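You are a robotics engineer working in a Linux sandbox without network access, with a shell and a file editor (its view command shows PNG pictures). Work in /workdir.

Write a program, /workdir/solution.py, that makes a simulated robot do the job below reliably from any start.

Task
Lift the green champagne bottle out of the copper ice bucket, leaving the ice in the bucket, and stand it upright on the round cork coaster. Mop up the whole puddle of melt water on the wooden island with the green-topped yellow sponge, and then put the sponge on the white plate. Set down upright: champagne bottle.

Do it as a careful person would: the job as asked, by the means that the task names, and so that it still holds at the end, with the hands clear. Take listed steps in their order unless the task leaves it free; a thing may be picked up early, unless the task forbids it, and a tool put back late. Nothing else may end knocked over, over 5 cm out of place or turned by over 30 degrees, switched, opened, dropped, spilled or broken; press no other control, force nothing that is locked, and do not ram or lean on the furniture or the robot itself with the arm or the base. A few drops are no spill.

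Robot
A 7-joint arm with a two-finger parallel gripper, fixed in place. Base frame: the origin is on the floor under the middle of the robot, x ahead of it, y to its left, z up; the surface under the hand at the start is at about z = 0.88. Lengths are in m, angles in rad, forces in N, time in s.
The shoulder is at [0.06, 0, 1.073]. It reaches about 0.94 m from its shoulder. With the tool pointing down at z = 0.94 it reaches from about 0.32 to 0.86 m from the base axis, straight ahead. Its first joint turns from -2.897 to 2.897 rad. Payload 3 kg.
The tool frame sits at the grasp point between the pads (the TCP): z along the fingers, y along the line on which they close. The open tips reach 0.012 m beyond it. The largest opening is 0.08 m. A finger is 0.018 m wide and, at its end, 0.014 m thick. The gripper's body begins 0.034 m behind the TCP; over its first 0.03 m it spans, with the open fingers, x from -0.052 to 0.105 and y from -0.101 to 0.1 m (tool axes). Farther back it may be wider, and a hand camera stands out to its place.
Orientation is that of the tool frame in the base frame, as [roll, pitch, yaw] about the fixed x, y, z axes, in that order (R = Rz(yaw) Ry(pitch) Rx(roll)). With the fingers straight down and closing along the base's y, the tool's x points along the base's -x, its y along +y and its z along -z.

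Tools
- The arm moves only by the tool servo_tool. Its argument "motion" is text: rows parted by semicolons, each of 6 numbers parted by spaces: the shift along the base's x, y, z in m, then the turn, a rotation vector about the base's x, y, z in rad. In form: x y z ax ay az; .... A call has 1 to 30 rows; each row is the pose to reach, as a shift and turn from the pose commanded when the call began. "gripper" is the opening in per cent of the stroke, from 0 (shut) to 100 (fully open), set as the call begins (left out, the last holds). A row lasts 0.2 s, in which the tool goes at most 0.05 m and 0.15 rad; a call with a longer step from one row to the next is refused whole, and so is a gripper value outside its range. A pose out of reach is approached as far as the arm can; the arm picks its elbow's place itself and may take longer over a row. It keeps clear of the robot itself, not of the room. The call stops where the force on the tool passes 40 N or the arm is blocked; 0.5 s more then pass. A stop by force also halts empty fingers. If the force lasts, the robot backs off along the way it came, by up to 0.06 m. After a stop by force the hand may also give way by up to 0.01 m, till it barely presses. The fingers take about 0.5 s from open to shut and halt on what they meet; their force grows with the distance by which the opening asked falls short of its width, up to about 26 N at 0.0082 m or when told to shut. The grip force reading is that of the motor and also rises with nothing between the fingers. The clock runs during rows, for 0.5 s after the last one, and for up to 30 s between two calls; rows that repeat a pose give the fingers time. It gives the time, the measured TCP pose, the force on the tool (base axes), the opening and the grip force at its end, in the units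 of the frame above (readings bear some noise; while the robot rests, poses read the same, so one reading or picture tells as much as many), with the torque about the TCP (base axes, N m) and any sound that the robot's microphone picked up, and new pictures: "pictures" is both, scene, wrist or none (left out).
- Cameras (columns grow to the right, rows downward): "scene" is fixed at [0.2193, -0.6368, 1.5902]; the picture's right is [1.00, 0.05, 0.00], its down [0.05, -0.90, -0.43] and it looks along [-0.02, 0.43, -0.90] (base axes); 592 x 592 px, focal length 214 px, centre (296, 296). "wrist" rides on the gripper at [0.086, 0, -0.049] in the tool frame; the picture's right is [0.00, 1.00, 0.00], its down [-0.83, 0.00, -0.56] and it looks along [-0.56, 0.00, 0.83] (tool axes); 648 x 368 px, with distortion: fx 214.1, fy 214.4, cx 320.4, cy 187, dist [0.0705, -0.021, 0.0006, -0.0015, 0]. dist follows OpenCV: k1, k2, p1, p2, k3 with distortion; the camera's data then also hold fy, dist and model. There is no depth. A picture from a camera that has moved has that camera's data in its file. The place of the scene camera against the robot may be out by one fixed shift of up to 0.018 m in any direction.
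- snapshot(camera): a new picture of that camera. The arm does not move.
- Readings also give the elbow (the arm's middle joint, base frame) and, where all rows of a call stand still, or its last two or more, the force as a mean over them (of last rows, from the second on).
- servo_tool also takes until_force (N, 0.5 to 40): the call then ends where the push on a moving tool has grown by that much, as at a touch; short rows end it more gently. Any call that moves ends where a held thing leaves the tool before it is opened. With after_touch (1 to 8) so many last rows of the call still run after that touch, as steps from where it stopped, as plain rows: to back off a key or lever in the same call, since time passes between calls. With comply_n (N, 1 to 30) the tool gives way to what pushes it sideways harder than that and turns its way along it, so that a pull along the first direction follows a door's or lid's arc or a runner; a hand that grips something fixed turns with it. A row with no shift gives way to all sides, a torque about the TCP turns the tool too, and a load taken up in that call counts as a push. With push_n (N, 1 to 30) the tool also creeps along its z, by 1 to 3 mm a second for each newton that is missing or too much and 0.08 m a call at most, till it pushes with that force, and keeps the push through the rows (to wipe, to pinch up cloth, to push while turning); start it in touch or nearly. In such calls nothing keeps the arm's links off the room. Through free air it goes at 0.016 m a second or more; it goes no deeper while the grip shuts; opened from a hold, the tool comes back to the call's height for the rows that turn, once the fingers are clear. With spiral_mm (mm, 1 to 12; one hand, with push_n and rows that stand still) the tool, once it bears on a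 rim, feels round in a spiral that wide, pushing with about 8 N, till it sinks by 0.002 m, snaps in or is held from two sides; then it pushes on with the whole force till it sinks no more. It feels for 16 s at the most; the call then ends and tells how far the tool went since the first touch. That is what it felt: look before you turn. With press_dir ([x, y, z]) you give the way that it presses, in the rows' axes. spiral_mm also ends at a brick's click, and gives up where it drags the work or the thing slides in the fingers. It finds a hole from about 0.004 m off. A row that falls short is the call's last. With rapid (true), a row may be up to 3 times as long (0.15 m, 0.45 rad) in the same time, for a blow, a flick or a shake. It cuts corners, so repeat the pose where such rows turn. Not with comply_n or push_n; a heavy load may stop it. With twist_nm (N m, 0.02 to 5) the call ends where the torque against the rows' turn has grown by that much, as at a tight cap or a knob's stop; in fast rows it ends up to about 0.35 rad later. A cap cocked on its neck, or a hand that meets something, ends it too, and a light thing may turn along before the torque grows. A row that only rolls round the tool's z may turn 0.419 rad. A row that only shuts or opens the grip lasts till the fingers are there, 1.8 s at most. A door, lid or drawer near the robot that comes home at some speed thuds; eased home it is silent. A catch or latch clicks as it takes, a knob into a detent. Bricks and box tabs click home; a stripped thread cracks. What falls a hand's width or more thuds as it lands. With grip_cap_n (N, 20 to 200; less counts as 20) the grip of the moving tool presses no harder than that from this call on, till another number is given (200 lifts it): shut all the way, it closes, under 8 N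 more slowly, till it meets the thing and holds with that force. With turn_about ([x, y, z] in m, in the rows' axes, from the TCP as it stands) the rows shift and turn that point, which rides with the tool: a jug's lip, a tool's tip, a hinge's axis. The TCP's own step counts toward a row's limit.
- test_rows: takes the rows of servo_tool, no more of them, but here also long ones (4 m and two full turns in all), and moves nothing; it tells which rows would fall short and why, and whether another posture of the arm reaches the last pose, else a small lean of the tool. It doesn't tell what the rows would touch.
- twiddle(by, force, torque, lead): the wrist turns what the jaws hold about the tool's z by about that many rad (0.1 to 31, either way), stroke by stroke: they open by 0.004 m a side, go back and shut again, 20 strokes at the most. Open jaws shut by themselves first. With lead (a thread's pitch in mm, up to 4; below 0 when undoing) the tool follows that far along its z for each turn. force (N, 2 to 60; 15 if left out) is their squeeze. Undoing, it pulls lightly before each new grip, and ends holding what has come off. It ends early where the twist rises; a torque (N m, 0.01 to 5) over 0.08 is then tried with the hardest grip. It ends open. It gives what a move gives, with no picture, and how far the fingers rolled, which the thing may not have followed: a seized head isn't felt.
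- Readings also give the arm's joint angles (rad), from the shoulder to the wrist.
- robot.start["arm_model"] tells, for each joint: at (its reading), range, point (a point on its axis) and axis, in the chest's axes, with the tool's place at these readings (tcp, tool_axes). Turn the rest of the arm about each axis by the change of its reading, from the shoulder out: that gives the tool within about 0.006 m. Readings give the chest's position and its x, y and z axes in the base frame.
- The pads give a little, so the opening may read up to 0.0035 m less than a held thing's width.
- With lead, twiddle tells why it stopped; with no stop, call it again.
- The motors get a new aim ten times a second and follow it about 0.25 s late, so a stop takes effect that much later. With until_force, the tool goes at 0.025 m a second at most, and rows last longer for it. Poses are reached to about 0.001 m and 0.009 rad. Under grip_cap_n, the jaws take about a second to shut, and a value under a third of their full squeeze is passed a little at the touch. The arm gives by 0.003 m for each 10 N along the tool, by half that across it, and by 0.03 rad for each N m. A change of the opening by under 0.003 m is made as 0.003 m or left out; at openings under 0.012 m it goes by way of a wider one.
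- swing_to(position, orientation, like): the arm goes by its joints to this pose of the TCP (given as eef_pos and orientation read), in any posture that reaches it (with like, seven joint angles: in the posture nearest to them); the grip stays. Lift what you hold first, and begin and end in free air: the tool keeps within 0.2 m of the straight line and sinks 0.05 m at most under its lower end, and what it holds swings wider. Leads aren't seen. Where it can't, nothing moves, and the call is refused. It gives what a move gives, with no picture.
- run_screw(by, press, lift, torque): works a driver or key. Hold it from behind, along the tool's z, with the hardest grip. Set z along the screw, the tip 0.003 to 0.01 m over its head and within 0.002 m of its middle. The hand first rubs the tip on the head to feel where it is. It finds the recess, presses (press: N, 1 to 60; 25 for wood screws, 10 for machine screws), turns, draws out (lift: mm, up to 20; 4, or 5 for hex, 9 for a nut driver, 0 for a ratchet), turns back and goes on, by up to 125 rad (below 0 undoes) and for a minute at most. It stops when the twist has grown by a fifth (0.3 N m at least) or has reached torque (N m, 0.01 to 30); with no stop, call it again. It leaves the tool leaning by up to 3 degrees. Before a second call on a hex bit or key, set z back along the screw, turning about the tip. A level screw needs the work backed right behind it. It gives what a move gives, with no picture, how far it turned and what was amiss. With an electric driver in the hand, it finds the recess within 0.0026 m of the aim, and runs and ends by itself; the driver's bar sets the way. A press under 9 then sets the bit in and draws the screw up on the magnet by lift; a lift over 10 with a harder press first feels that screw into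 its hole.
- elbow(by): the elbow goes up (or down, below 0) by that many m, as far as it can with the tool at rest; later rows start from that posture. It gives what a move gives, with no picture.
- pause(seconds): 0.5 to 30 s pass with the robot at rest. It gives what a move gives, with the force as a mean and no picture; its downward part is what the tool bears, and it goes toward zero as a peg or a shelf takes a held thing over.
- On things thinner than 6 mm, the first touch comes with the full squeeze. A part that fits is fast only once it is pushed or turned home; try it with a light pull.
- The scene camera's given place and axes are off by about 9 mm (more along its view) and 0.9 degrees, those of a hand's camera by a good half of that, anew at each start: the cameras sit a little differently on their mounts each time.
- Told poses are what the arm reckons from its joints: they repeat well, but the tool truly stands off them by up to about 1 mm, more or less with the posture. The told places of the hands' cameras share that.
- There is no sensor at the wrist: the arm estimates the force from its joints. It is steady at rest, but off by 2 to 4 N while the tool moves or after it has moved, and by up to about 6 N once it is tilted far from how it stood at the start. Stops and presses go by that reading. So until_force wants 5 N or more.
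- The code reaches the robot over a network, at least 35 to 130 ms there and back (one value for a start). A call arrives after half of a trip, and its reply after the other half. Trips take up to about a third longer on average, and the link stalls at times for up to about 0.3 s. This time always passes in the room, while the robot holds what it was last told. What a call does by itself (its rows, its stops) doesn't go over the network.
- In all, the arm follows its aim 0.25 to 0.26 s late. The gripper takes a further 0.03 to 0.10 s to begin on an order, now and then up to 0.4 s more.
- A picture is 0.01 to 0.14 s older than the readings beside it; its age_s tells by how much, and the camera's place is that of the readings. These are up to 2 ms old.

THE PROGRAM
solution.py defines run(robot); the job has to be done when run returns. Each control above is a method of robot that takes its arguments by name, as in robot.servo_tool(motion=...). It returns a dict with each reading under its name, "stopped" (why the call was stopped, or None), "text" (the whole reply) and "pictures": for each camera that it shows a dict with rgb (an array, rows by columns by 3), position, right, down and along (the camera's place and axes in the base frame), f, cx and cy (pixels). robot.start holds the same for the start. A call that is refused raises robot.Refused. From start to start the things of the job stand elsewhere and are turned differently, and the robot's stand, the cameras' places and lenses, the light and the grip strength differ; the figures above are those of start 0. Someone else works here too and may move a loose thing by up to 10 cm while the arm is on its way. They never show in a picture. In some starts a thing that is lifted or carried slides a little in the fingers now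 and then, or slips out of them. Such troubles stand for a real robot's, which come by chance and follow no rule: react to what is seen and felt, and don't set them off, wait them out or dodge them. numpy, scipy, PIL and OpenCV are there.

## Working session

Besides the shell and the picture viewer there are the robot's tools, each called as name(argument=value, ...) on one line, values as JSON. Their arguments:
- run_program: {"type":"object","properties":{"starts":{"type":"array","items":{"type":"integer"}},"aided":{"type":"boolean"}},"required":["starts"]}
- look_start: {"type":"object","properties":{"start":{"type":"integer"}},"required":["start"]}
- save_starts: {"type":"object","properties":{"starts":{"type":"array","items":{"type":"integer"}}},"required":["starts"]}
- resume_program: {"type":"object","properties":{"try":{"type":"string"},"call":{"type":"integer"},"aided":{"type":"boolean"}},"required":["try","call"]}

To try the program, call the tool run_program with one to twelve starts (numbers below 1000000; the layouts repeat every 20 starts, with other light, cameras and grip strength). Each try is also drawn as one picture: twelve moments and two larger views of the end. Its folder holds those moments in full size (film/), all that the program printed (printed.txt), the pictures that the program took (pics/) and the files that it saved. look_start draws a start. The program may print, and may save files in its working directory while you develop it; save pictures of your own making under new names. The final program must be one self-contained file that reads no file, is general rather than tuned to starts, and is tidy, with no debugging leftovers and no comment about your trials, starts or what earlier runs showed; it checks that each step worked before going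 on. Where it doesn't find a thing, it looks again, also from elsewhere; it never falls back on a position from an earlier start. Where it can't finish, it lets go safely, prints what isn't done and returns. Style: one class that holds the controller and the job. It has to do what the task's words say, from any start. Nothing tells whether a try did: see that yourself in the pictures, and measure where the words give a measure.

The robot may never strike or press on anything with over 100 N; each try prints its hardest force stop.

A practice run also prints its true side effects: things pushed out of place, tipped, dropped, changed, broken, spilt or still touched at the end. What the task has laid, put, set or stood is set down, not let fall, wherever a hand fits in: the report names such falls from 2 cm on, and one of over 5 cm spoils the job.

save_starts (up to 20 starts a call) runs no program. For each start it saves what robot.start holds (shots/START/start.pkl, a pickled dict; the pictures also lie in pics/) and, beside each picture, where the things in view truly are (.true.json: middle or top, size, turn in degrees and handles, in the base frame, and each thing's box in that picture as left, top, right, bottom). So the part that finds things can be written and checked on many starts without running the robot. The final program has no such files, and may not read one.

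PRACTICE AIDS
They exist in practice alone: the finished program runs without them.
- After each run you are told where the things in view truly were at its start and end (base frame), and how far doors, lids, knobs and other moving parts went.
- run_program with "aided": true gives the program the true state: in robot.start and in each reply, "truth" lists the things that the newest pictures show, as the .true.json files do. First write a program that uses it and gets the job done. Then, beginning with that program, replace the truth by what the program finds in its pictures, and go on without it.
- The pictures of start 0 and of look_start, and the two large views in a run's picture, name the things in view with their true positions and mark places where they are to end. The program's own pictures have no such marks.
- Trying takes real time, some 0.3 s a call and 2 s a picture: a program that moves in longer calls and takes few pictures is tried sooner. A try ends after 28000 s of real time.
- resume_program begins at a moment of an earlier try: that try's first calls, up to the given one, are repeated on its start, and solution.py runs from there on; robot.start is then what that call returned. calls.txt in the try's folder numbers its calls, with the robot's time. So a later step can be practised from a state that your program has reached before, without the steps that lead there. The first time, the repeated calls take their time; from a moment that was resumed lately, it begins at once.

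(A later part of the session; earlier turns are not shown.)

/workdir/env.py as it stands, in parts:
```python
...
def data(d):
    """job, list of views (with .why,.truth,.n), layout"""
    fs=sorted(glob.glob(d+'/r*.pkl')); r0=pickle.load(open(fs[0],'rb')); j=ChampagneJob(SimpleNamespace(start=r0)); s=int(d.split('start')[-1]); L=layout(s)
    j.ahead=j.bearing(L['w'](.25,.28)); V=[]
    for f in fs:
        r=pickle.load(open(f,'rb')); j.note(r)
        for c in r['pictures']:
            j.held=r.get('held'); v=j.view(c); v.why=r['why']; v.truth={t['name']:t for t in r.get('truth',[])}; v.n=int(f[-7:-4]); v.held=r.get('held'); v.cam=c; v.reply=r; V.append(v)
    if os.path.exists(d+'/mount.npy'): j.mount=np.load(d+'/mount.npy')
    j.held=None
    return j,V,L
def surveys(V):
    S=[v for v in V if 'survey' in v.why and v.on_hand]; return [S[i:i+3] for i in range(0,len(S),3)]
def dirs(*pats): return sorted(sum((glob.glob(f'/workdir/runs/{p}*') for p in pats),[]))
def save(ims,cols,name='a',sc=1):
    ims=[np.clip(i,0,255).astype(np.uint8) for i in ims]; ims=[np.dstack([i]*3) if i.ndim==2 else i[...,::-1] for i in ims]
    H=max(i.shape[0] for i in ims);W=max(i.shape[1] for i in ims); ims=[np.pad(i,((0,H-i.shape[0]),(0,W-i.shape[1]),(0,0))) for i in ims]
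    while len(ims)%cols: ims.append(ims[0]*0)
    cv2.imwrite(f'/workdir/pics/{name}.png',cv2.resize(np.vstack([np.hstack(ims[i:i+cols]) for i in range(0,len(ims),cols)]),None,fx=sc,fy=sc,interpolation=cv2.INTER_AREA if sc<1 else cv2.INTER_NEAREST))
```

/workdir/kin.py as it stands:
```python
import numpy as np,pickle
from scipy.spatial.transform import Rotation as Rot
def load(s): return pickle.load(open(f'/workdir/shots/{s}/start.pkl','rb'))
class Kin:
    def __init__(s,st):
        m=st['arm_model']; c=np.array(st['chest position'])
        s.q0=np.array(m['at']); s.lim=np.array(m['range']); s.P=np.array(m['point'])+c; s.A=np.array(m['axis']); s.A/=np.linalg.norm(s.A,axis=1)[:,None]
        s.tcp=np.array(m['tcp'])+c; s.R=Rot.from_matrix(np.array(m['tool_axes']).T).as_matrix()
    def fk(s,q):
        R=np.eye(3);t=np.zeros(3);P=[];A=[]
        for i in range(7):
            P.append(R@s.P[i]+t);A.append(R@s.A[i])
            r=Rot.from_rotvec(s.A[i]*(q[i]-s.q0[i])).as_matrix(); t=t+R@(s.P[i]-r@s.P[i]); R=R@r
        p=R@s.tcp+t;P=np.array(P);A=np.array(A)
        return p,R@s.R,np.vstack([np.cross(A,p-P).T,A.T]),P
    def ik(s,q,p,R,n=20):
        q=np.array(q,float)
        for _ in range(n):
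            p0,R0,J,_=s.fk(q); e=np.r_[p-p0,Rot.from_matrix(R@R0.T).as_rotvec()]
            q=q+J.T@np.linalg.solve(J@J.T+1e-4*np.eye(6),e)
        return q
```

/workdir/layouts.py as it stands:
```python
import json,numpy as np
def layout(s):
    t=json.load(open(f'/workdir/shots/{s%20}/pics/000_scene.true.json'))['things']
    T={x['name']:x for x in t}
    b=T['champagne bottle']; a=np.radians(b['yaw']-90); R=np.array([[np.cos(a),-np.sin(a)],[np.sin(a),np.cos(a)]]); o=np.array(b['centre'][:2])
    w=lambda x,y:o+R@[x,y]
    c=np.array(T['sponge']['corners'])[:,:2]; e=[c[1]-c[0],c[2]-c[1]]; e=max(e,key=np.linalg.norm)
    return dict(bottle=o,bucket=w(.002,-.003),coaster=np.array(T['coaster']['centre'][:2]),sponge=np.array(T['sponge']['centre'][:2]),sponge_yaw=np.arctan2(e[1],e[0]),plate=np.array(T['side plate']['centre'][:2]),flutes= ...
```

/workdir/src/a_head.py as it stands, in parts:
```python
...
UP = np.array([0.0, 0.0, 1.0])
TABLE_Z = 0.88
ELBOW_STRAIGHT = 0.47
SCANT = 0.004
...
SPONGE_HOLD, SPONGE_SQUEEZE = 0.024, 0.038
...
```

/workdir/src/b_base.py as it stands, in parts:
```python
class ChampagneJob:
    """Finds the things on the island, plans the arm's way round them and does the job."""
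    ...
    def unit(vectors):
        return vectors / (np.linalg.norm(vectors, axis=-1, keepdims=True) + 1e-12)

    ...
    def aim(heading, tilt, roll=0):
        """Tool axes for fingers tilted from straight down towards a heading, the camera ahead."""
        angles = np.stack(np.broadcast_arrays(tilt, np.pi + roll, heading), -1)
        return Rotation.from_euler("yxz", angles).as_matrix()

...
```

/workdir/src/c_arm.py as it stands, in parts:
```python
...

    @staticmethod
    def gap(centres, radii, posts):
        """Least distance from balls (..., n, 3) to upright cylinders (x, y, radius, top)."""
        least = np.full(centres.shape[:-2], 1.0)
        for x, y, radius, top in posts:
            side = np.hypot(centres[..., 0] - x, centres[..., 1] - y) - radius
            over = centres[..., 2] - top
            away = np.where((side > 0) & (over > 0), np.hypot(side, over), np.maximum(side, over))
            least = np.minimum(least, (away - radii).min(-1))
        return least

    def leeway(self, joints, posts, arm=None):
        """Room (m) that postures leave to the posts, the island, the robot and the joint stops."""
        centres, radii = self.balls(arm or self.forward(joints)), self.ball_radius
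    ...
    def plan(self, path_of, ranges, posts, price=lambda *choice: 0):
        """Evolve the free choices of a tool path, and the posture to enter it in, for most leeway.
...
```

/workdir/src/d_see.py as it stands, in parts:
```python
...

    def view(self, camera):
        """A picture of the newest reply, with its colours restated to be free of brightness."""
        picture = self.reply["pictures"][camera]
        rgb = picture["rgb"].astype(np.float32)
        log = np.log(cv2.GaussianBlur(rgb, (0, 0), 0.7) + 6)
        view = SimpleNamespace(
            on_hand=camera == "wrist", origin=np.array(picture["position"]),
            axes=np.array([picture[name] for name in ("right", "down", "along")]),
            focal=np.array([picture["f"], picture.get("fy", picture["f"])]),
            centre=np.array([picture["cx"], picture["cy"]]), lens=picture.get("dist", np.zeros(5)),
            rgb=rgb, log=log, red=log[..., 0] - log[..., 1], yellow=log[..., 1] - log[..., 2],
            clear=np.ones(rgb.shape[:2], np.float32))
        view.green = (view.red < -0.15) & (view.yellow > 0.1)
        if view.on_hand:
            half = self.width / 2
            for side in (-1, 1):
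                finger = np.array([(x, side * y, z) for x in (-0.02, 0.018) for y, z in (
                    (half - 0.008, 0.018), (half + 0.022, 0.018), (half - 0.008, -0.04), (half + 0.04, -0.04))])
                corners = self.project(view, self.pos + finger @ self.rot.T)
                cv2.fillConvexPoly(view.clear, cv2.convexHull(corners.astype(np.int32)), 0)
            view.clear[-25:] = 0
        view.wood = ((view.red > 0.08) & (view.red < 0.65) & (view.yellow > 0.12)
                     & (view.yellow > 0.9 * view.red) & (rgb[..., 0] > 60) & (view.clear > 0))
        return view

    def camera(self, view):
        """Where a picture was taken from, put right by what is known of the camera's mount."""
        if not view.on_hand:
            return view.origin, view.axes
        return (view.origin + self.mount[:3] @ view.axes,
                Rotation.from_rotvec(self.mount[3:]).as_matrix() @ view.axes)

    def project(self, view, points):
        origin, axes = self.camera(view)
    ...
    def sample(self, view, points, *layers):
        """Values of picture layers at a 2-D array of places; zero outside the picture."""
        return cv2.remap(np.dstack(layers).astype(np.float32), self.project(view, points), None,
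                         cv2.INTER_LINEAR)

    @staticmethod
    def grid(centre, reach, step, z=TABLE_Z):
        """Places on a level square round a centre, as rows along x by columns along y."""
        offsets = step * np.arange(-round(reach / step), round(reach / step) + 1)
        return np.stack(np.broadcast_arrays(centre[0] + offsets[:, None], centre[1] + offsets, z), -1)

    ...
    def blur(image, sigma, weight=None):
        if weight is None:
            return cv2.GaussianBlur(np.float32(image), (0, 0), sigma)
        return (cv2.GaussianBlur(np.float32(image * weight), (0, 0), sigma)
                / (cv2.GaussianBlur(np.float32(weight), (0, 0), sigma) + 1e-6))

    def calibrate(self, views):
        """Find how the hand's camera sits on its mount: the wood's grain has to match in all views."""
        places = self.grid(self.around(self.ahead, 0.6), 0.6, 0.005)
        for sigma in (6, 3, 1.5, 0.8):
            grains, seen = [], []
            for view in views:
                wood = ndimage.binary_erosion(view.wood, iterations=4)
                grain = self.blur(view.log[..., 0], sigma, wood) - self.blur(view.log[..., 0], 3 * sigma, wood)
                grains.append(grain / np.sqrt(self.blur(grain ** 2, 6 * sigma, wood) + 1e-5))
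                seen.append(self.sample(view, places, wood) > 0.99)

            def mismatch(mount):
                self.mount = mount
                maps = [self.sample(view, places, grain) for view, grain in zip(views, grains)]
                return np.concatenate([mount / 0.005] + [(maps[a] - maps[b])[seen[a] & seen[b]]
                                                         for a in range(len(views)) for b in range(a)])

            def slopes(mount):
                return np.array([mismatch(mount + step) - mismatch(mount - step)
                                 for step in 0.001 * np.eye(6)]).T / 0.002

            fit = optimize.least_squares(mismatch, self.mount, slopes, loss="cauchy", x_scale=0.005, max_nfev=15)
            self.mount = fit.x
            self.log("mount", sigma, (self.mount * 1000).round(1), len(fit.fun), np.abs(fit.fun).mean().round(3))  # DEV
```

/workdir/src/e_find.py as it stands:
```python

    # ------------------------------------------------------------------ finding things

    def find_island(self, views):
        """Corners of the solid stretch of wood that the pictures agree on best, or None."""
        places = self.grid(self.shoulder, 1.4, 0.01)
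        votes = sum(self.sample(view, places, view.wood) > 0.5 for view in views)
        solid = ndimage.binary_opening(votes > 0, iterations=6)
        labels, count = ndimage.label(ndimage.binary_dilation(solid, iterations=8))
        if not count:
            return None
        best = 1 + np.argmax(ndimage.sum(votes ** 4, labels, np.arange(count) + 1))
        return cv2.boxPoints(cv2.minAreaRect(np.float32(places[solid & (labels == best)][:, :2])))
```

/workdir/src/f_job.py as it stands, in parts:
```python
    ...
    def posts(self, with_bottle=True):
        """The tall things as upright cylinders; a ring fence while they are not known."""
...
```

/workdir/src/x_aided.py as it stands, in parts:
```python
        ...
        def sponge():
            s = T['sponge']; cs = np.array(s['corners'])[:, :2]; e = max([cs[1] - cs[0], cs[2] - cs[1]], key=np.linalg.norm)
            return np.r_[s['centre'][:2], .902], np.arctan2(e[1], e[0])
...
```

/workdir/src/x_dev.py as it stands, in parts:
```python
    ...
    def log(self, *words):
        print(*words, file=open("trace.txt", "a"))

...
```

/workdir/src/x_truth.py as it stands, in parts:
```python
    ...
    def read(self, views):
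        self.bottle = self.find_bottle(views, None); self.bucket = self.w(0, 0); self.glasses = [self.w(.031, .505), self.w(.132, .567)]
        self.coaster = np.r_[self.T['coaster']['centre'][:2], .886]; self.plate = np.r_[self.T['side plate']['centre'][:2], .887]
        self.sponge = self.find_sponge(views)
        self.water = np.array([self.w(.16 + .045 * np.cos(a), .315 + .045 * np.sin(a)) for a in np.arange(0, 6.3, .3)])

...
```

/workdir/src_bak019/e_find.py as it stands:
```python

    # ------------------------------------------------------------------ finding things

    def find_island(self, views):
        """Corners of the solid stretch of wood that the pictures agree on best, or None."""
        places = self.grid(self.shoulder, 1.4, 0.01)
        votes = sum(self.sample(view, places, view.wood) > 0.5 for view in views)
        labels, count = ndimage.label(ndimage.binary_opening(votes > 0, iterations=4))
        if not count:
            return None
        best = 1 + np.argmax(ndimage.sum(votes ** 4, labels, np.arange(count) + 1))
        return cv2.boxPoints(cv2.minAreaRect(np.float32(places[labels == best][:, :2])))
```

View /workdir/pics/a.png

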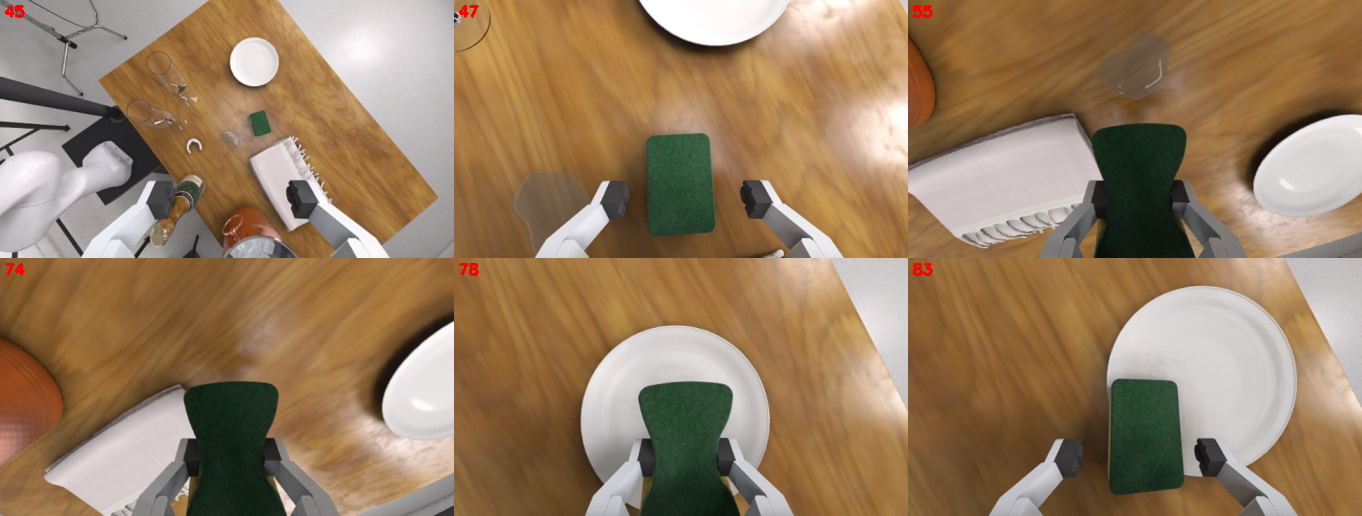

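```bash
cd /workdir; cat > t3.py <<'E'
from env import *
for s in (12,19,6):
    j=ChampagneJob(SimpleNamespace(start=load(s))); L=layout(s)
    j.bucket=L['bucket']; j.glasses=L['flutes']; j.bottle=np.r_[L['coaster'],.886]; j.sponge=np.r_[L['sponge'],.88,L['sponge_yaw']]
    for sk,ro in ((.1,.12),(.35,.18)):
        def g(tilt):
            def path_of(side, skew, roll):
                rot = j.aim(j.sponge[3] + np.pi * (side > 0) + skew, tilt, roll)
                return [(j.sponge[:3] + (SPONGE_HOLD + rise) * UP, rot) for rise in (0.06, 0)]
            p=j.plan(path_of, [(-1, 1), (-sk, sk), (-ro, ro)], j.posts(), lambda side, skew, roll: 0.1 * skew**2 + .4*roll**2)
            return '%3d(q3 %4.1f)'%(p.room*1000,p.joints[2])
        print(s,sk,*[g(t) for t in (-.7,-.5,-.3,0,.25,.4,.5,.6,.7,.85)],flush=True)
E
python t3.py
```

```text
12 0.1 -24(q3 -0.0)  10(q3  1.7)   2(q3  1.7) -17(q3  1.3)   2(q3 -1.8)  15(q3 -1.8)  10(q3  1.7) -11(q3  1.5) -24(q3  0.0) -28(q3 -0.0)
12 0.35 -15(q3  1.0)  26(q3  1.4)   8(q3  1.5) -13(q3  1.7)   4(q3  1.5)  17(q3  1.5)  25(q3  1.4)  20(q3 -1.2)  25(q3  1.4)  -9(q3  0.4)
19 0.1  56(q3 -1.2)  56(q3 -1.4)  58(q3 -1.5)  58(q3 -1.4)  57(q3 -1.5)  58(q3 -1.5)  57(q3 -1.4)  56(q3 -1.3)  55(q3 -1.2)  53(q3 -0.6)
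19 0.35  56(q3 -1.2)  55(q3 -1.4)  56(q3 -1.5)  58(q3 -1.4)  59(q3 -1.5)  56(q3 -1.5)  57(q3 -1.4)  58(q3 -1.3)  57(q3 -1.2)  57(q3 -0.6)
6 0.1  10(q3  0.0)   9(q3 -0.4)  -3(q3  1.3)  -8(q3  1.4)  -3(q3  1.3)   4(q3  1.7)   9(q3 -0.4)   9(q3 -0.0)  10(q3 -0.0)  -6(q3  0.0)
6 0.35  23(q3  0.0)  18(q3  0.0)  12(q3  1.1)  -3(q3  1.3)  10(q3  1.1)  18(q3  0.2)  18(q3  0.0)  22(q3  0.0)  23(q3  0.0)  27(q3  1.1)
```

```bash
cd /workdir; python - <<'E'
s=open('env.py').read()
s=s.replace("""    S=[v for v in V if 'survey' in v.why and v.on_hand]; return [S[i:i+3] for i in range(0,len(S),3)]""","""    import itertools
    return [list(g) for k,g in itertools.groupby([v for v in V if v.on_hand],lambda v:'survey' in v.why) if k]""")
s=s.replace("    j.held=None\n","    j.held=None; j.island=j.find_island(V[:2])\n")
open('env.py','w').write(s)
E
cat > t4.py <<'E'
from env import *
from multiprocessing import Pool
cv2.setNumThreads(1)
def f(d):
    j,V,L=data(d); S=surveys(V); out=d[-3:]
    for views in (S[1],[S[0][i] for i in (0,2,4)],S[0]):
        j.mount=np.zeros(6); t=time.process_time(); j.calibrate(views); out+=' | '+' '.join('%5.1f'%x for x in j.mount*1000)+' %.0fs'%(time.process_time()-t)
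    np.save(d+'/mount.npy',j.mount); return out
print('\n'.join(Pool(2).map(f,dirs('020'))))
E
OMP_NUM_THREADS=1 OPENBLAS_NUM_THREADS=1 python t4.py
```

```text
110 |  -3.8  -1.8  -7.4   6.6  -2.3  -4.4 8s |  -3.5  -2.3  -6.1   7.0  -2.2  -5.2 3s |  -3.6  -2.2  -6.1   6.7  -2.0  -5.4 7s
112 |   3.3  -0.5  -3.9  -9.8   3.6  -6.8 9s |   3.4  -1.4  -2.8  -8.3   3.2  -6.5 4s |   3.4  -0.3  -3.2 -10.1   3.5  -6.4 9s
114 |   0.8  -1.9  -1.4  -3.6  -2.4   5.3 8s |   0.0  -2.2   0.1  -3.0  -2.7   4.6 4s |  -0.0  -1.6  -0.5  -4.3  -2.6   4.7 8s
115 |  -3.7  -3.2  -2.1   2.4  -4.7  -3.2 7s |  -4.3  -3.8  -0.5   3.1  -5.5  -3.5 4s |  -4.3  -3.2  -1.2   2.0  -5.2  -3.4 8s
116 |   0.9   1.1  -9.0  -0.7   3.2   1.1 7s |   1.0   1.6  -8.2  -1.4   3.3   1.2 4s |   1.3   1.2  -8.9  -0.8   3.6   1.6 8s
117 |   1.2  -1.6   7.1   2.4   2.6   0.1 8s |   1.4  -1.0   8.5   1.8   2.8  -0.7 4s |   1.3  -1.2   7.9   1.9   2.7  -0.5 8s
118 |   3.5  -1.5  -5.8   2.4  -2.4  -3.2 12s |   4.1  -1.8  -4.8   3.0  -2.0  -2.9 4s |   3.8  -1.4  -6.0   2.2  -2.3  -2.3 9s
119 |   1.2   2.9   3.2   1.1  -4.6   9.0 7s |   1.2   3.3   4.5   0.0  -4.4   8.0 3s |   1.6   2.8   3.7   1.2  -4.2   8.5 7s
```

```bash
cd /workdir; cat > t1.py <<'E'
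from env import *
ims=[]; A={}
for d in dirs('016','019','020'):
    j,V,L=data(d); S=surveys(V)[0]
    for v in S:
        A.setdefault('wood',[]).append([np.median(x[v.wood]) for x in (v.rgb[...,0],v.red,v.yellow)])
        for k,r,z in (('coaster',.03,.886),('plate',.04,.89),('sponge',.015,.912),('puddle',.015,.88)):
            a=j.sample(v,j.grid(L[k],r,.002,z),v.rgb[...,0],v.red,v.yellow,v.clear)
            if a[...,3].min()>.9: A.setdefault(k,[]).append(np.median(a[...,:3].reshape(-1,3),0))
    if d[-3:] in('110','114','117','119'):
        P=j.grid(L['w'](.2,.3),.42,.002); P=P-[*L['w'](.2,.3),0]; P[...,:2]=P[...,:2]@L['R'].T+L['w'](.2,.3)
        M=np.array([j.sample(v,P,v.rgb*(170/np.median(v.rgb[...,0][v.wood])),v.clear) for v in S]); X=np.where(M[...,3:]>.99,M[...,:3],np.nan)
        ims.append(np.nan_to_num(np.nanmedian(X,0)))
        if d[-3:]=='119': ims+=list(M[[0,1,2,4],...,:3])
for k,a in A.items(): print(k,np.percentile(a,[0,5,50,95,100],axis=0).T.round(2).tolist())
save(ims,4,'a',.9)
E
python t1.py 2>&1 | grep -v -i warn
```

```text
  ims.append(np.nan_to_num(np.nanmedian(X,0)))
wood [[134.0, 149.38, 175.0, 202.25, 210.0], [0.21, 0.23, 0.28, 0.34, 0.36], [0.44, 0.45, 0.53, 0.58, 0.6]]
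coaster [[152.28, 162.63, 196.69, 230.31, 241.75], [0.17, 0.19, 0.23, 0.29, 0.31], [0.28, 0.32, 0.37, 0.42, 0.43]]
plate [[202.44, 224.53, 247.8, 254.98, 255.0], [-0.05, -0.03, 0.0, 0.05, 0.06], [-0.03, -0.01, 0.0, 0.05, 0.07]]
sponge [[39.06, 46.44, 62.62, 77.94, 92.89], [-0.59, -0.55, -0.48, -0.36, -0.3], [0.24, 0.29, 0.36, 0.41, 0.45]]
puddle [[115.98, 128.53, 161.53, 244.36, 254.5], [0.02, 0.05, 0.16, 0.24, 0.28], [0.03, 0.07, 0.26, 0.36, 0.39]]
```

View /workdir/pics/a.png

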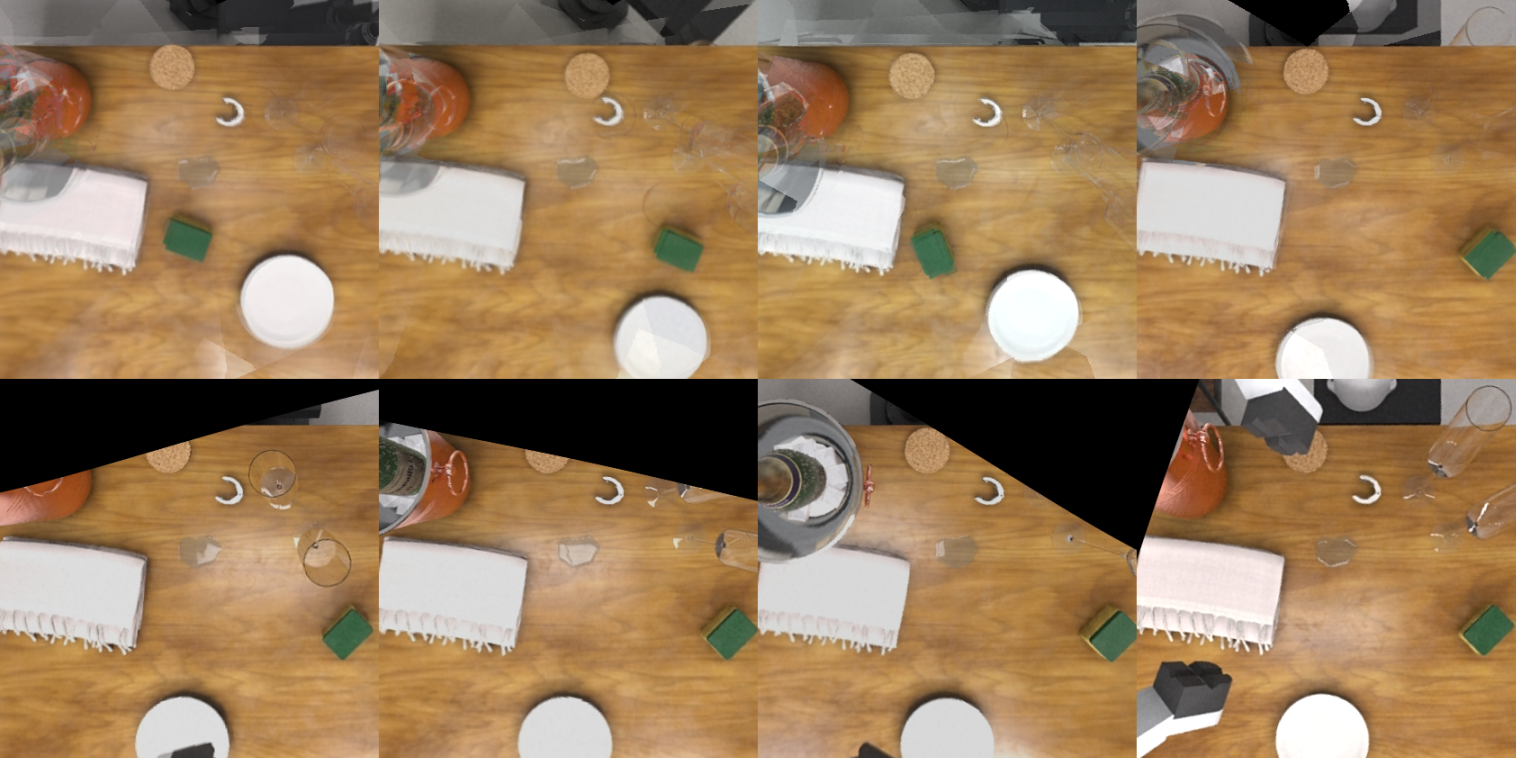

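```bash
cd /workdir; cat > t1.py <<'E'
from env import *
ims=[]
prof=[(0,.044),(.12,.044),(.14,.042),(.16,.036),(.185,.0275),(.2,.023),(.217,.02),(.231,.0185),(.26,.0165),(.28,.016),(.285,.019),(.315,.019),(.324,.012)]
for d in dirs('020')[:4]:
    j,V,L=data(d); S=surveys(V)
    g=[v for v in V if 'move_bottle' in v.why][0]
    for v in (g,S[1][4],S[1][0]):
        if 'champagne bottle' not in v.truth: continue
        foot=np.array(v.truth['champagne bottle']['centre'])-.15*UP
        u=j.unit(np.cross(UP,v.origin-foot)); s=np.arange(-.06,.06,.0005); h=np.arange(.34,-.01,-.0005)
        im=j.sample(v,foot+s[None,:,None]*u+h[:,None,None]*UP,v.rgb)
        for hh,r in prof:
            for sg in(-1,1): cv2.circle(im,(int(120+sg*r/.0005),int((.34-hh)/.0005)),2,(0,255,255),-1)
        ims.append(im)
save(ims[:8],8,'a',.8)
print(v.origin-foot,g.origin-np.array(g.truth['champagne bottle']['centre']))
E
python t1.py 2>&1 | grep -v -i warn
```

```text
[-0.126  0.327  0.571] [-0.073 -0.114  0.19 ]
```

View /workdir/pics/a.png

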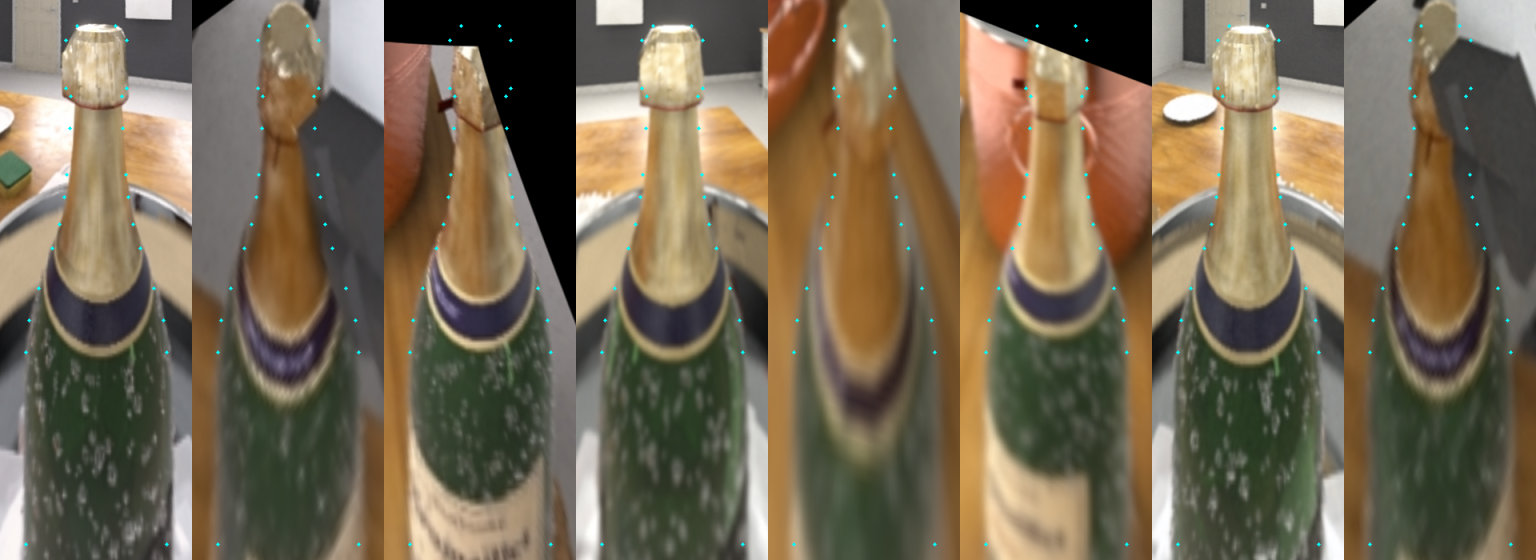

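```bash
cd /workdir; cat > t1.py <<'E'
from env import *
D=[data(d) for d in dirs('020')]
ang=np.arange(32)*np.pi/16; SP=np.c_[np.cos(ang),np.sin(ang),0*ang]
def chart(centre_of,rs,zs,facing,pick,feat):
    tot=0;w=1e-6
    for j,V,L in D:
        for v in V:
            if not v.on_hand or not pick(v): continue
            f=feat(v)
            for c in centre_of(v,L):
                for u in SP:
                    if facing and u@j.unit(v.origin-c-.18*UP)<0: continue
                    a=j.sample(v,c+rs[None,:,None]*u+zs[:,None,None]*UP,f,v.clear); tot=tot+a[...,:-1]*a[...,-1:]; w=w+a[...,-1:]
    return tot/w
def grad(v):
    g=np.hypot(cv2.Sobel(v.log,-1,1,0),cv2.Sobel(v.log,-1,0,1)); return np.minimum(g,1.2)*250
def valley(v):
    return np.dstack([np.minimum(cv2.morphologyEx(v.log[...,0],cv2.MORPH_BLACKHAT,np.ones((5,5))),.3)*1200]*3)
sv=lambda v:'survey' in v.why
bot=lambda v,L:[np.array(v.truth['champagne bottle']['centre'])-.15*UP] if 'champagne bottle' in v.truth else []
ims=[]
for feat in (lambda v:v.rgb,grad):
    ims.append(chart(bot,np.arange(0,.05,.00025),np.arange(.23,.13,-.00025),True,lambda v:not v.held and (sv(v) or 'move_bottle' in v.why),feat))
    ims.append(chart(lambda v,L:[np.r_[L['bucket'],0]],np.arange(.06,.16,.0005),np.arange(1.2,1.0,-.0005),False,sv,feat))
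ims.append(chart(lambda v,L:[np.r_[f,0] for f in L['flutes']],np.arange(0,.05,.00025),np.arange(1.2,1.1,-.00025),False,sv,valley))
for im in ims: im[::40,::4]=255; im[::4,::40]=255
save(ims,5,'a',1.4)
E
python t1.py 2>&1 | grep -v -i warn
```

```text
(no output)
```

View /workdir/pics/a.png

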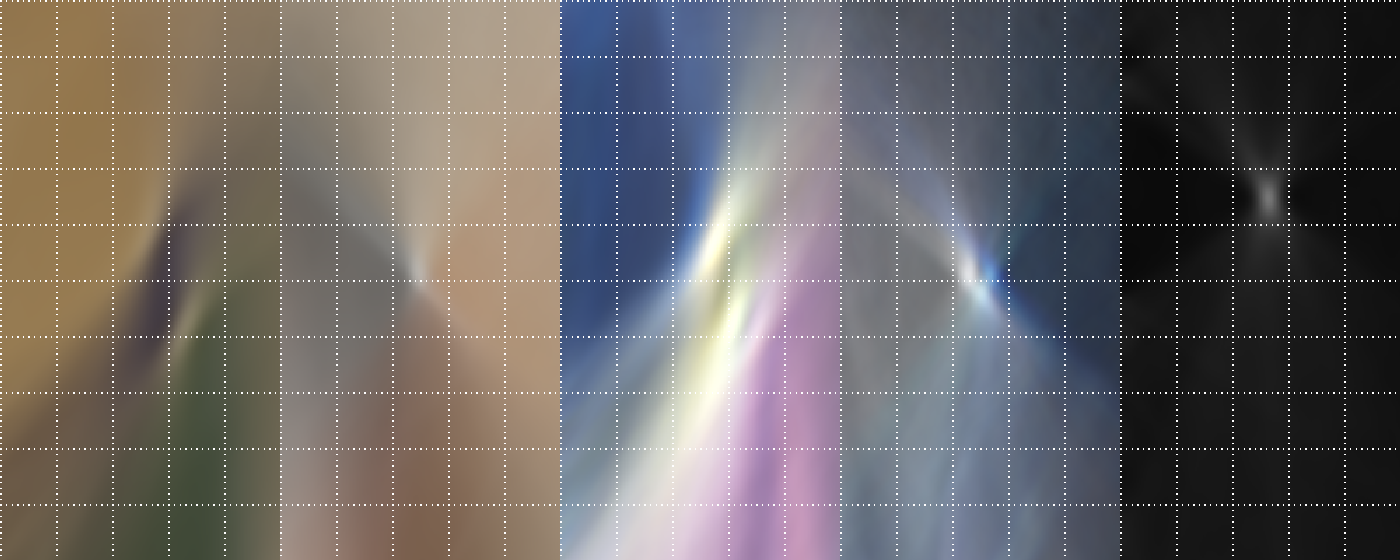

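```bash
cd /workdir; python - <<'E'
p='src/d_see.py'; s=open(p).read()
a=s.index("    def view(self"); b=s.index("    def camera(self")
s=s[:a]+'''    def view(self, camera):
        """A picture of the newest reply, with its colours restated to be free of brightness."""
        picture = self.reply["pictures"][camera]
        log = np.log(self.blur(picture["rgb"], 0.7) + 6)
        view = SimpleNamespace(
            on_hand=camera == "wrist", origin=np.array(picture["position"]),
            axes=np.array([picture[name] for name in ("right", "down", "along")]),
            focal=np.array([picture["f"], picture.get("fy", picture["f"])]),
            centre=np.array([picture["cx"], picture["cy"]]), lens=picture.get("dist", np.zeros(5)),
            light=log[..., 0], red=log[..., 0] - log[..., 1], yellow=log[..., 1] - log[..., 2],
            clear=np.ones(log.shape[:2], np.float32))
        view.rgb = np.float32(picture["rgb"])  # DEV
        if view.on_hand:
            half = self.width / 2
            finger = np.array([(x, y, z) for x in (-0.02, 0.018) for y, z in (
                (half - 0.008, 0.018), (half + 0.022, 0.018), (half - 0.008, -0.04), (half + 0.04, -0.04))])
            view = self.without(view, [self.pos + (finger * [1, side, 1]) @ self.rot.T for side in (-1, 1)])
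            view.clear[-25:] = 0
        view.green = (view.red < -0.15) & (view.yellow > 0.1)
        view.wood = ((view.red > 0.08) & (view.red < 0.65) & (view.yellow > 0.12)
                     & (view.yellow > 0.9 * view.red) & (view.light > 4.2) & (view.clear > 0))
        return view

    def without(self, view, solids):
        """The view with some convex solids, given by points on them, blanked out."""
        view = SimpleNamespace(**{**vars(view), "clear": view.clear.copy()})
        for points in solids:
            points = points[(points - view.origin) @ view.axes[2] > 0.02]
            if len(points):
                cv2.fillConvexPoly(view.clear, cv2.convexHull(np.int32(self.project(view, points))), 0)
        return view

'''+s[b:]
s=s.replace("view.log[..., 0]","view.light")
s=s.replace('''        """Values of picture layers at a 2-D array of places; zero outside the picture."""
        return cv2.remap(np.dstack(layers).astype(np.float32), self.project(view, points), None,
                         cv2.INTER_LINEAR)
''','''        """Values of picture layers at a 2-D array of places; zero outside the picture."""
        image = np.asarray(layers[0] if len(layers) == 1 else np.dstack(layers), np.float32)
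        return cv2.remap(image, self.project(view, points), None, cv2.INTER_LINEAR)
''')
open(p,'w').write(s)
p='src/a_head.py'; s=open(p).read()
s=s.replace("TABLE_Z = 0.88\n","SPOKES = np.array([(np.cos(angle), np.sin(angle), 0) for angle in np.arange(24) * np.pi / 12])\nTABLE_Z = 0.88\n")
open(p,'w').write(s)
E
cat >> src/e_find.py <<'E'

    def match(self, views, places, rings, evidence, spokes, solid):
        """Mean evidence that circles (radius, height) give for a round thing at each of the places."""
        total, count = 0, 0.3 * len(spokes)
        for view in views:
            layers = np.dstack([view.light, view.red, view.yellow, view.clear])
            for spoke in spokes:
                values = [self.sample(view, places + radius * spoke + height * UP, layers) for radius, height in rings]
                seen = np.all([value[..., 3] > 0.99 for value in values], 0)
                if solid:
                    seen &= (view.origin - places) @ (spoke + 0.2 * UP) > 0.07
                total += seen * np.clip(evidence(*(SimpleNamespace(
                    light=value[..., 0], red=value[..., 1], yellow=value[..., 2]) for value in values)), 0, 1)
                count += seen
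        return total / count

    def locate(self, views, near, reach, step, rings, evidence, solid=False, number=3):
        """The best places (score, point) for a round thing, on a coarse grid first and then closely."""
        places = self.grid(near, reach, step, near[2])
        coarse, found = self.match(views, places, rings, evidence, SPOKES[::2], solid), []
        coarse *= self.on_island(places)
        for _ in range(number):
            peak = places[np.unravel_index(coarse.argmax(), coarse.shape)]
            coarse[np.linalg.norm(places - peak, axis=2) < 0.05] = -1
            close = self.grid(peak, 3 * step, step / 5, near[2])
            score = self.match(views, close, rings, evidence, SPOKES, solid)
            weight = np.maximum(score - 0.85 * score.max(), 0) + 1e-12
            found.append((score.max(), np.average(close.reshape(-1, 3), 0, weight.ravel())))
        return sorted(found, key=lambda entry: -entry[0])

    def on_island(self, places, margin=0.0):
        sides = self.island[[1, 3]] - self.island[0]
        offsets = np.abs((places[..., :2] - self.island.mean(0)) @ self.unit(sides).T)
        return np.all(offsets < np.linalg.norm(sides, axis=1) / 2 - margin, -1)
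E
cat > t4.py <<'E'
from env import *
from multiprocessing import Pool
cv2.setNumThreads(1)
def f(d):
    j,V,L=data(d); S=surveys(V); out=d[-3:]; mid=np.r_[j.island.mean(0),.88]
    def rep(name,fn,truths):
        t=time.process_time(); R=fn(); o=' | '+name
        for k,(s,p) in enumerate(R[:len(truths)+1]):
            e=min([p[:2]-t_ for t_ in truths],key=np.linalg.norm)@L['R']*1000; o+=' %.2f'%s+('(%4.1f %4.1f)'%tuple(e) if k<len(truths) else '')
        return o+' %.0fs'%(time.process_time()-t)
    W=S[0]
    out+=rep('bu',lambda:j.locate(W,mid,.6,.005,[(.102,.224),(.11,.224),(.118,.224)],lambda a,b,c:(b.light-b.red-b.yellow-np.maximum(a.light-a.red-a.yellow,c.light-c.red-c.yellow))/.3),[L['bucket']])
    out+=rep('fl',lambda:j.locate(W,mid,.6,.003,[(.0229,.285),(.0264,.285),(.0299,.285)],lambda a,b,c:(np.minimum(a.light,c.light)-b.light)/.06,number=5),L['flutes'])
    out+=rep('co',lambda:j.locate(W,mid,.6,.006,[(.044,.006),(.056,.006)],lambda a,b:np.min([(b.yellow-a.yellow)/.12,(a.yellow-.1)/.1,(a.light-b.light+.1)/.15],0)),[L['coaster']])
    out+=rep('pl',lambda:j.locate(W,mid,.6,.008,[(.093,.02),(.107,.02)],lambda a,b:np.min([(a.light-a.red-a.yellow-b.light+b.red+b.yellow)/.3,(.2-abs(a.yellow))/.1],0)),[L['plate']])
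    return out
print('\n'.join(Pool(2).map(f,dirs('020','019'))))
E
export OMP_NUM_THREADS=1 OPENBLAS_NUM_THREADS=1; time python t4.py
```

```text
100 | bu 0.45(-1.6 -0.2) 0.24 1s | fl 0.78( 0.1  0.3) 0.77( 0.7  0.4) 0.31 2s | co 0.82( 1.9  0.0) 0.31 0s | pl 0.81(-0.2 -1.8) 0.49 0s
101 | bu 0.47(-0.5 -2.4) 0.17 1s | fl 0.82(-1.2  1.0) 0.76(-1.9  0.1) 0.25 3s | co 0.77( 1.5 -1.6) 0.34 1s | pl 0.91( 1.9  1.1) 0.49 0s
103 | bu 0.40(-2.0 -2.0) 0.16 1s | fl 0.70(-1.1  0.1) 0.70( 0.1  0.5) 0.42 2s | co 0.76(-1.2 -1.1) 0.33 0s | pl 0.89(-1.1 -0.5) 0.48 0s
104 | bu 0.37(-5.0 -1.8) 0.18 1s | fl 0.51( 0.4  4.1) 0.51( 4.2  4.8) 0.32 2s | co 0.84(-1.5  1.4) 0.27 0s | pl 0.91( 3.8 -2.5) 0.48 0s
105 | bu 0.42(-1.5  0.0) 0.14 1s | fl 0.77(-0.3 -0.0) 0.68( 0.5  0.5) 0.27 2s | co 0.66(-0.3 -0.6) 0.29 0s | pl 0.89( 0.7 -1.1) 0.49 0s
107 | bu 0.58(-4.5 -0.0) 0.15 1s | fl 0.67(-1.0  3.0) 0.59(-1.7  4.7) 0.32 2s | co 0.90(-3.2  1.0) 0.36 0s | pl 0.90(-1.0 -0.4) 0.50 0s
108 | bu 0.39(-0.8 -0.1) 0.14 1s | fl 0.83(-1.3  0.3) 0.62(-1.2 -0.5) 0.36 2s | co 0.61(-0.4 -0.9) 0.29 0s | pl 0.90(-1.7  1.8) 0.48 0s
109 | bu 0.40( 0.2 -3.7) 0.13 1s | fl 0.64(-0.1  2.7) 0.54( 1.0  4.5) 0.26 2s | co 0.51( 0.2 -1.0) 0.36 0s | pl 0.87( 4.2  1.8) 0.47 0s
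111 | bu 0.53(-4.3 -0.2) 0.18 1s | fl 0.66( 0.2  2.8) 0.59(-0.1  3.7) 0.41 2s | co 0.81(-2.2  0.9) 0.35 0s | pl 0.90(-2.0 -1.6) 0.49 0s
rt2 | bu 0.45(-1.3 -0.3) 0.19 1s | fl 0.78( 0.0  0.4) 0.71(-0.4  0.1) 0.30 2s | co 0.78( 0.1 -0.6) 0.35 0s | pl 0.87( 1.0 -0.1) 0.48 0s
110 | bu 0.37(-0.5  0.8) 0.12 1s | fl 0.83(-0.1 -0.6) 0.75(-0.0 -0.4) 0.28 3s | co 0.57( 1.1  0.9) 0.26 1s | pl 0.93(-1.1 -0.7) 0.56 0s
112 | bu 0.43(-0.3  0.1) 0.11 1s | fl 0.59(-0.7 -0.8) 0.54(-1.0 -1.2) 0.27 3s | co 0.47(-1.1 -0.9) 0.37 1s | pl 0.86(-3.4 -1.7) 0.56 0s
114 | bu 0.38(-3.2  1.0) 0.18 1s | fl 0.75(-0.8 -0.3) 0.72(-0.9 -0.8) 0.24 3s | co 0.77(-1.7 -0.4) 0.31 1s | pl 0.85(-1.6 -2.7) 0.50 0s
115 | bu 0.37(-1.3  0.6) 0.12 1s | fl 0.77(-1.1  0.4) 0.66(-1.5  0.2) 0.28 3s | co 0.61( 0.9  1.1) 0.31 1s | pl 0.90(-1.8  0.3) 0.53 0s
116 | bu 0.40( 0.5 -0.5) 0.12 1s | fl 0.75(-0.1  0.2) 0.70(-0.1  0.7) 0.30 3s | co 0.71( 1.7  0.6) 0.29 1s | pl 0.82( 1.1  0.7) 0.50 0s
117 | bu 0.34( 0.6  0.7) 0.16 1s | fl 0.89( 0.4 -0.5) 0.85( 0.4 -0.5) 0.41 3s | co 0.55( 1.3  0.1) 0.35 1s | pl 0.88(-0.1 -0.7) 0.52 0s
118 | bu 0.34(-1.4  1.4) 0.09 1s | fl 0.75(-0.1  0.6) 0.73(-0.0  0.6) 0.24 3s | co 0.52( 0.1  0.2) 0.34 1s | pl 0.88(-1.5  0.6) 0.52 0s
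119 | bu 0.43( 0.5 -0.3) 0.14 1s | fl 0.91( 0.3  2.5) 0.83(-0.2  1.5) 0.37 3s | co 0.89( 2.1  1.3) 0.31 1s | pl 0.79( 1.7  2.1) 0.49 0s
real	0m41.339s
user	1m9.368s
sys	0m5.933s
```

```bash
cd /workdir; python - <<'E'
p='src/e_find.py'; s=open(p).read()
s=s.replace("layers = np.dstack([view.light, view.red, view.yellow, view.clear])","layers = np.dstack([view.light, view.red, view.yellow, view.clear])")
s=s.replace('''                total += seen * np.clip(evidence(*(SimpleNamespace(
                    light=value[..., 0], red=value[..., 1], yellow=value[..., 2]) for value in values)), 0, 1)
''','''                colours = [SimpleNamespace(light=light, red=red, yellow=yellow, white=light - red - yellow)
                           for light, red, yellow, _ in np.moveaxis(values, -1, 1)]
                total += seen * np.clip(evidence(*colours), -0.3, 1)
''')
s+='''
    @staticmethod
    def lathe(foot, *rings):
        """Points on circles (radius, height) about an upright axis."""
        return np.vstack([foot + radius * SPOKES + height * UP for radius, height in rings])

    def unhidden(self, views):
        """The views without what the bucket and the bottle hide."""
        solids = [self.lathe(self.bucket, *np.linspace((0.092, 0), (0.118, 0.228), 9)),
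                  self.lathe(self.bottle, *np.linspace((0.045, 0), (0.045, 0.15), 6)),
                  self.lathe(self.bottle, *np.linspace((0.04, 0.15), (0.02, 0.325), 6))]
        return [self.without(view, solids) for view in views]
'''
open(p,'w').write(s)
E
cat > t4.py <<'E'
from env import *
from multiprocessing import Pool
cv2.setNumThreads(1)
T={
'bu1':('bucket',.005,[(.102,.224),(.11,.224),(.118,.224)],lambda a,b,c:(b.white-np.maximum(a.white,c.white))/.15),
'bu2':('bucket',.005,[(.103,.224),(.11,.224),(.118,.224)],lambda a,b,c:(2*b.white-a.white-c.white)/.5),
'bu3':('bucket',.005,[(.103,.224),(.11,.224),(.118,.224)],lambda a,b,c:np.minimum(abs(b.white-a.white),abs(b.white-c.white))/.15),
'fl1':('flutes',.003,[(.0229,.285),(.0264,.285),(.0299,.285)],lambda a,b,c:(np.minimum(a.light,c.light)-b.light)/.06),
'fl2':('flutes',.003,[(.0224,.285),(.0264,.285),(.0304,.285)],lambda a,b,c:(np.minimum(a.light,c.light)-b.light-.005)/.04),
'co1':('coaster',.006,[(.044,.006),(.056,.006)],lambda a,b:np.min([(b.yellow-a.yellow)/.12,(a.yellow-.1)/.1,(a.light-b.light+.1)/.15],0)),
'co2':('coaster',.005,[(.046,.006),(.055,.006)],lambda a,b:np.min([(a.white-b.white-.03)/.15,(a.yellow-.15)/.1,(a.red-.08)/.05],0)),
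'co3':('coaster',.005,[(.046,.006),(.055,.006)],lambda a,b:np.min([(a.white-b.white-.03)/.15+(b.yellow<.15)*3,(a.yellow-.15)/.1,(a.red-.08)/.05,(.55-a.yellow)/.08],0)),
'pl1':('plate',.006,[(.095,.02),(.105,.02)],lambda a,b:np.min([(a.white-b.white-.08)/.25,(.2-abs(a.yellow))/.1],0)),
}
def f(d):
    j,V,L=data(d); S=surveys(V); out={}; mid=np.r_[j.island.mean(0),.88]
    j.bucket=np.r_[L['bucket'],.88]; j.bottle=np.r_[L['bottle'],.97]; W=j.unhidden(S[0])
    for k,(what,step,rings,ev) in T.items():
        tr=np.reshape(L[what],(-1,2)); R=j.locate(S[0] if what=='bucket' else W,mid,.6,step,rings,ev,number=5); n=len(tr)
        out[k]=(R[n-1][0],R[n][0],max(np.linalg.norm(p[:2]-tr,axis=1).min() for s,p in R[:n])*1000)
    return out
O=Pool(2).map(f,dirs('020','019'))
for k in T:
    a=np.array([o[k] for o in O]); print(k,'true',np.sort(a[:,0])[[0,1,2,9]],'false',np.sort(a[:,1])[[9,-3,-2,-1]],'err',np.sort(a[:,2])[[9,-2,-1]])
E
export OMP_NUM_THREADS=1 OPENBLAS_NUM_THREADS=1; time python t4.py
```

```text
bu1 true [0.259 0.277 0.307 0.384] false [0.135 0.183 0.187 0.227] err [2.116 4.701 6.269]
bu2 true [0.615 0.633 0.648 0.703] false [0.294 0.346 0.356 0.384] err [1.709 4.665 5.728]
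bu3 true [0.66  0.676 0.686 0.719] false [0.523 0.563 0.572 0.576] err [2.275 4.222 4.506]
fl1 true [0.423 0.452 0.506 0.672] false [0.277 0.308 0.355 0.355] err [1.373 4.923 6.537]
fl2 true [0.491 0.492 0.562 0.721] false [0.294 0.372 0.405 0.421] err [1.347 4.82  6.545]
co1 true [0.336 0.418 0.443 0.737] false [0.286 0.306 0.315 0.318] err [1.849 2.611 3.326]
co2 true [0.376 0.509 0.591 0.803] false [0.294 0.358 0.362 0.363] err [1.795 2.915 3.826]
co3 true [0.373 0.509 0.591 0.839] false [0.186 0.241 0.251 0.278] err [1.426 2.988 3.788]
pl1 true [0.732 0.758 0.775 0.866] false [0.289 0.332 0.357 0.365] err [1.777 4.645 4.866]
real	2m31.368s
user	4m2.611s
sys	0m6.132s
```

```bash
cd /workdir; cat > t1.py <<'E'
from env import *
exec(open('t4.py').read().split('def f(d)')[0].split('(1)\n')[1])
ims=[]
for d in dirs('020_start112','020_start117','019_start109','020_start119'):
    j,V,L=data(d); S=surveys(V); mid=np.r_[j.island.mean(0),.88]
    j.bucket=np.r_[L['bucket'],.88]; j.bottle=np.r_[L['bottle'],.97]; W=j.unhidden(S[0])
    R=j.locate(W,mid,.6,*T['co3'][1:]); F=j.locate(W,mid,.6,*T['fl1'][1:],number=4); print(d[-3:],R[0][0].round(2),[(s.round(2),(p[:2]-L['bottle'])@L['R']) for s,p in F])
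    for c,z in ((L['coaster'],.886),(F[2][1],1.165)):
        for v in (W+W)[:5]:
            ims.append(j.sample(v,j.grid(c,.075,.001,z),v.rgb*(.4+.6*v.clear[...,None])))
save(ims,10,'a',1)
E
python t1.py 2>&1 | grep -v -i warn
```

```text
109 0.59 [(np.float64(0.57), array([0.031, 0.508])), (np.float64(0.45), array([0.133, 0.571])), (np.float64(0.21), array([ 0.064, -0.346])), (np.float64(0.18), array([-0.029,  0.107]))]
112 0.37 [(np.float64(0.57), array([0.03 , 0.504])), (np.float64(0.51), array([0.131, 0.566])), (np.float64(0.16), array([ 0.235, -0.328])), (np.float64(0.09), array([-0.059,  0.097]))]
117 0.66 [(np.float64(0.89), array([0.132, 0.567])), (np.float64(0.84), array([0.031, 0.505])), (np.float64(0.35), array([-0.095, -0.289])), (np.float64(0.3), array([-0.024,  0.103]))]
119 0.9 [(np.float64(0.91), array([0.132, 0.569])), (np.float64(0.82), array([0.031, 0.507])), (np.float64(0.26), array([-0.086,  0.192])), (np.float64(0.25), array([ 0.068, -0.272]))]
```

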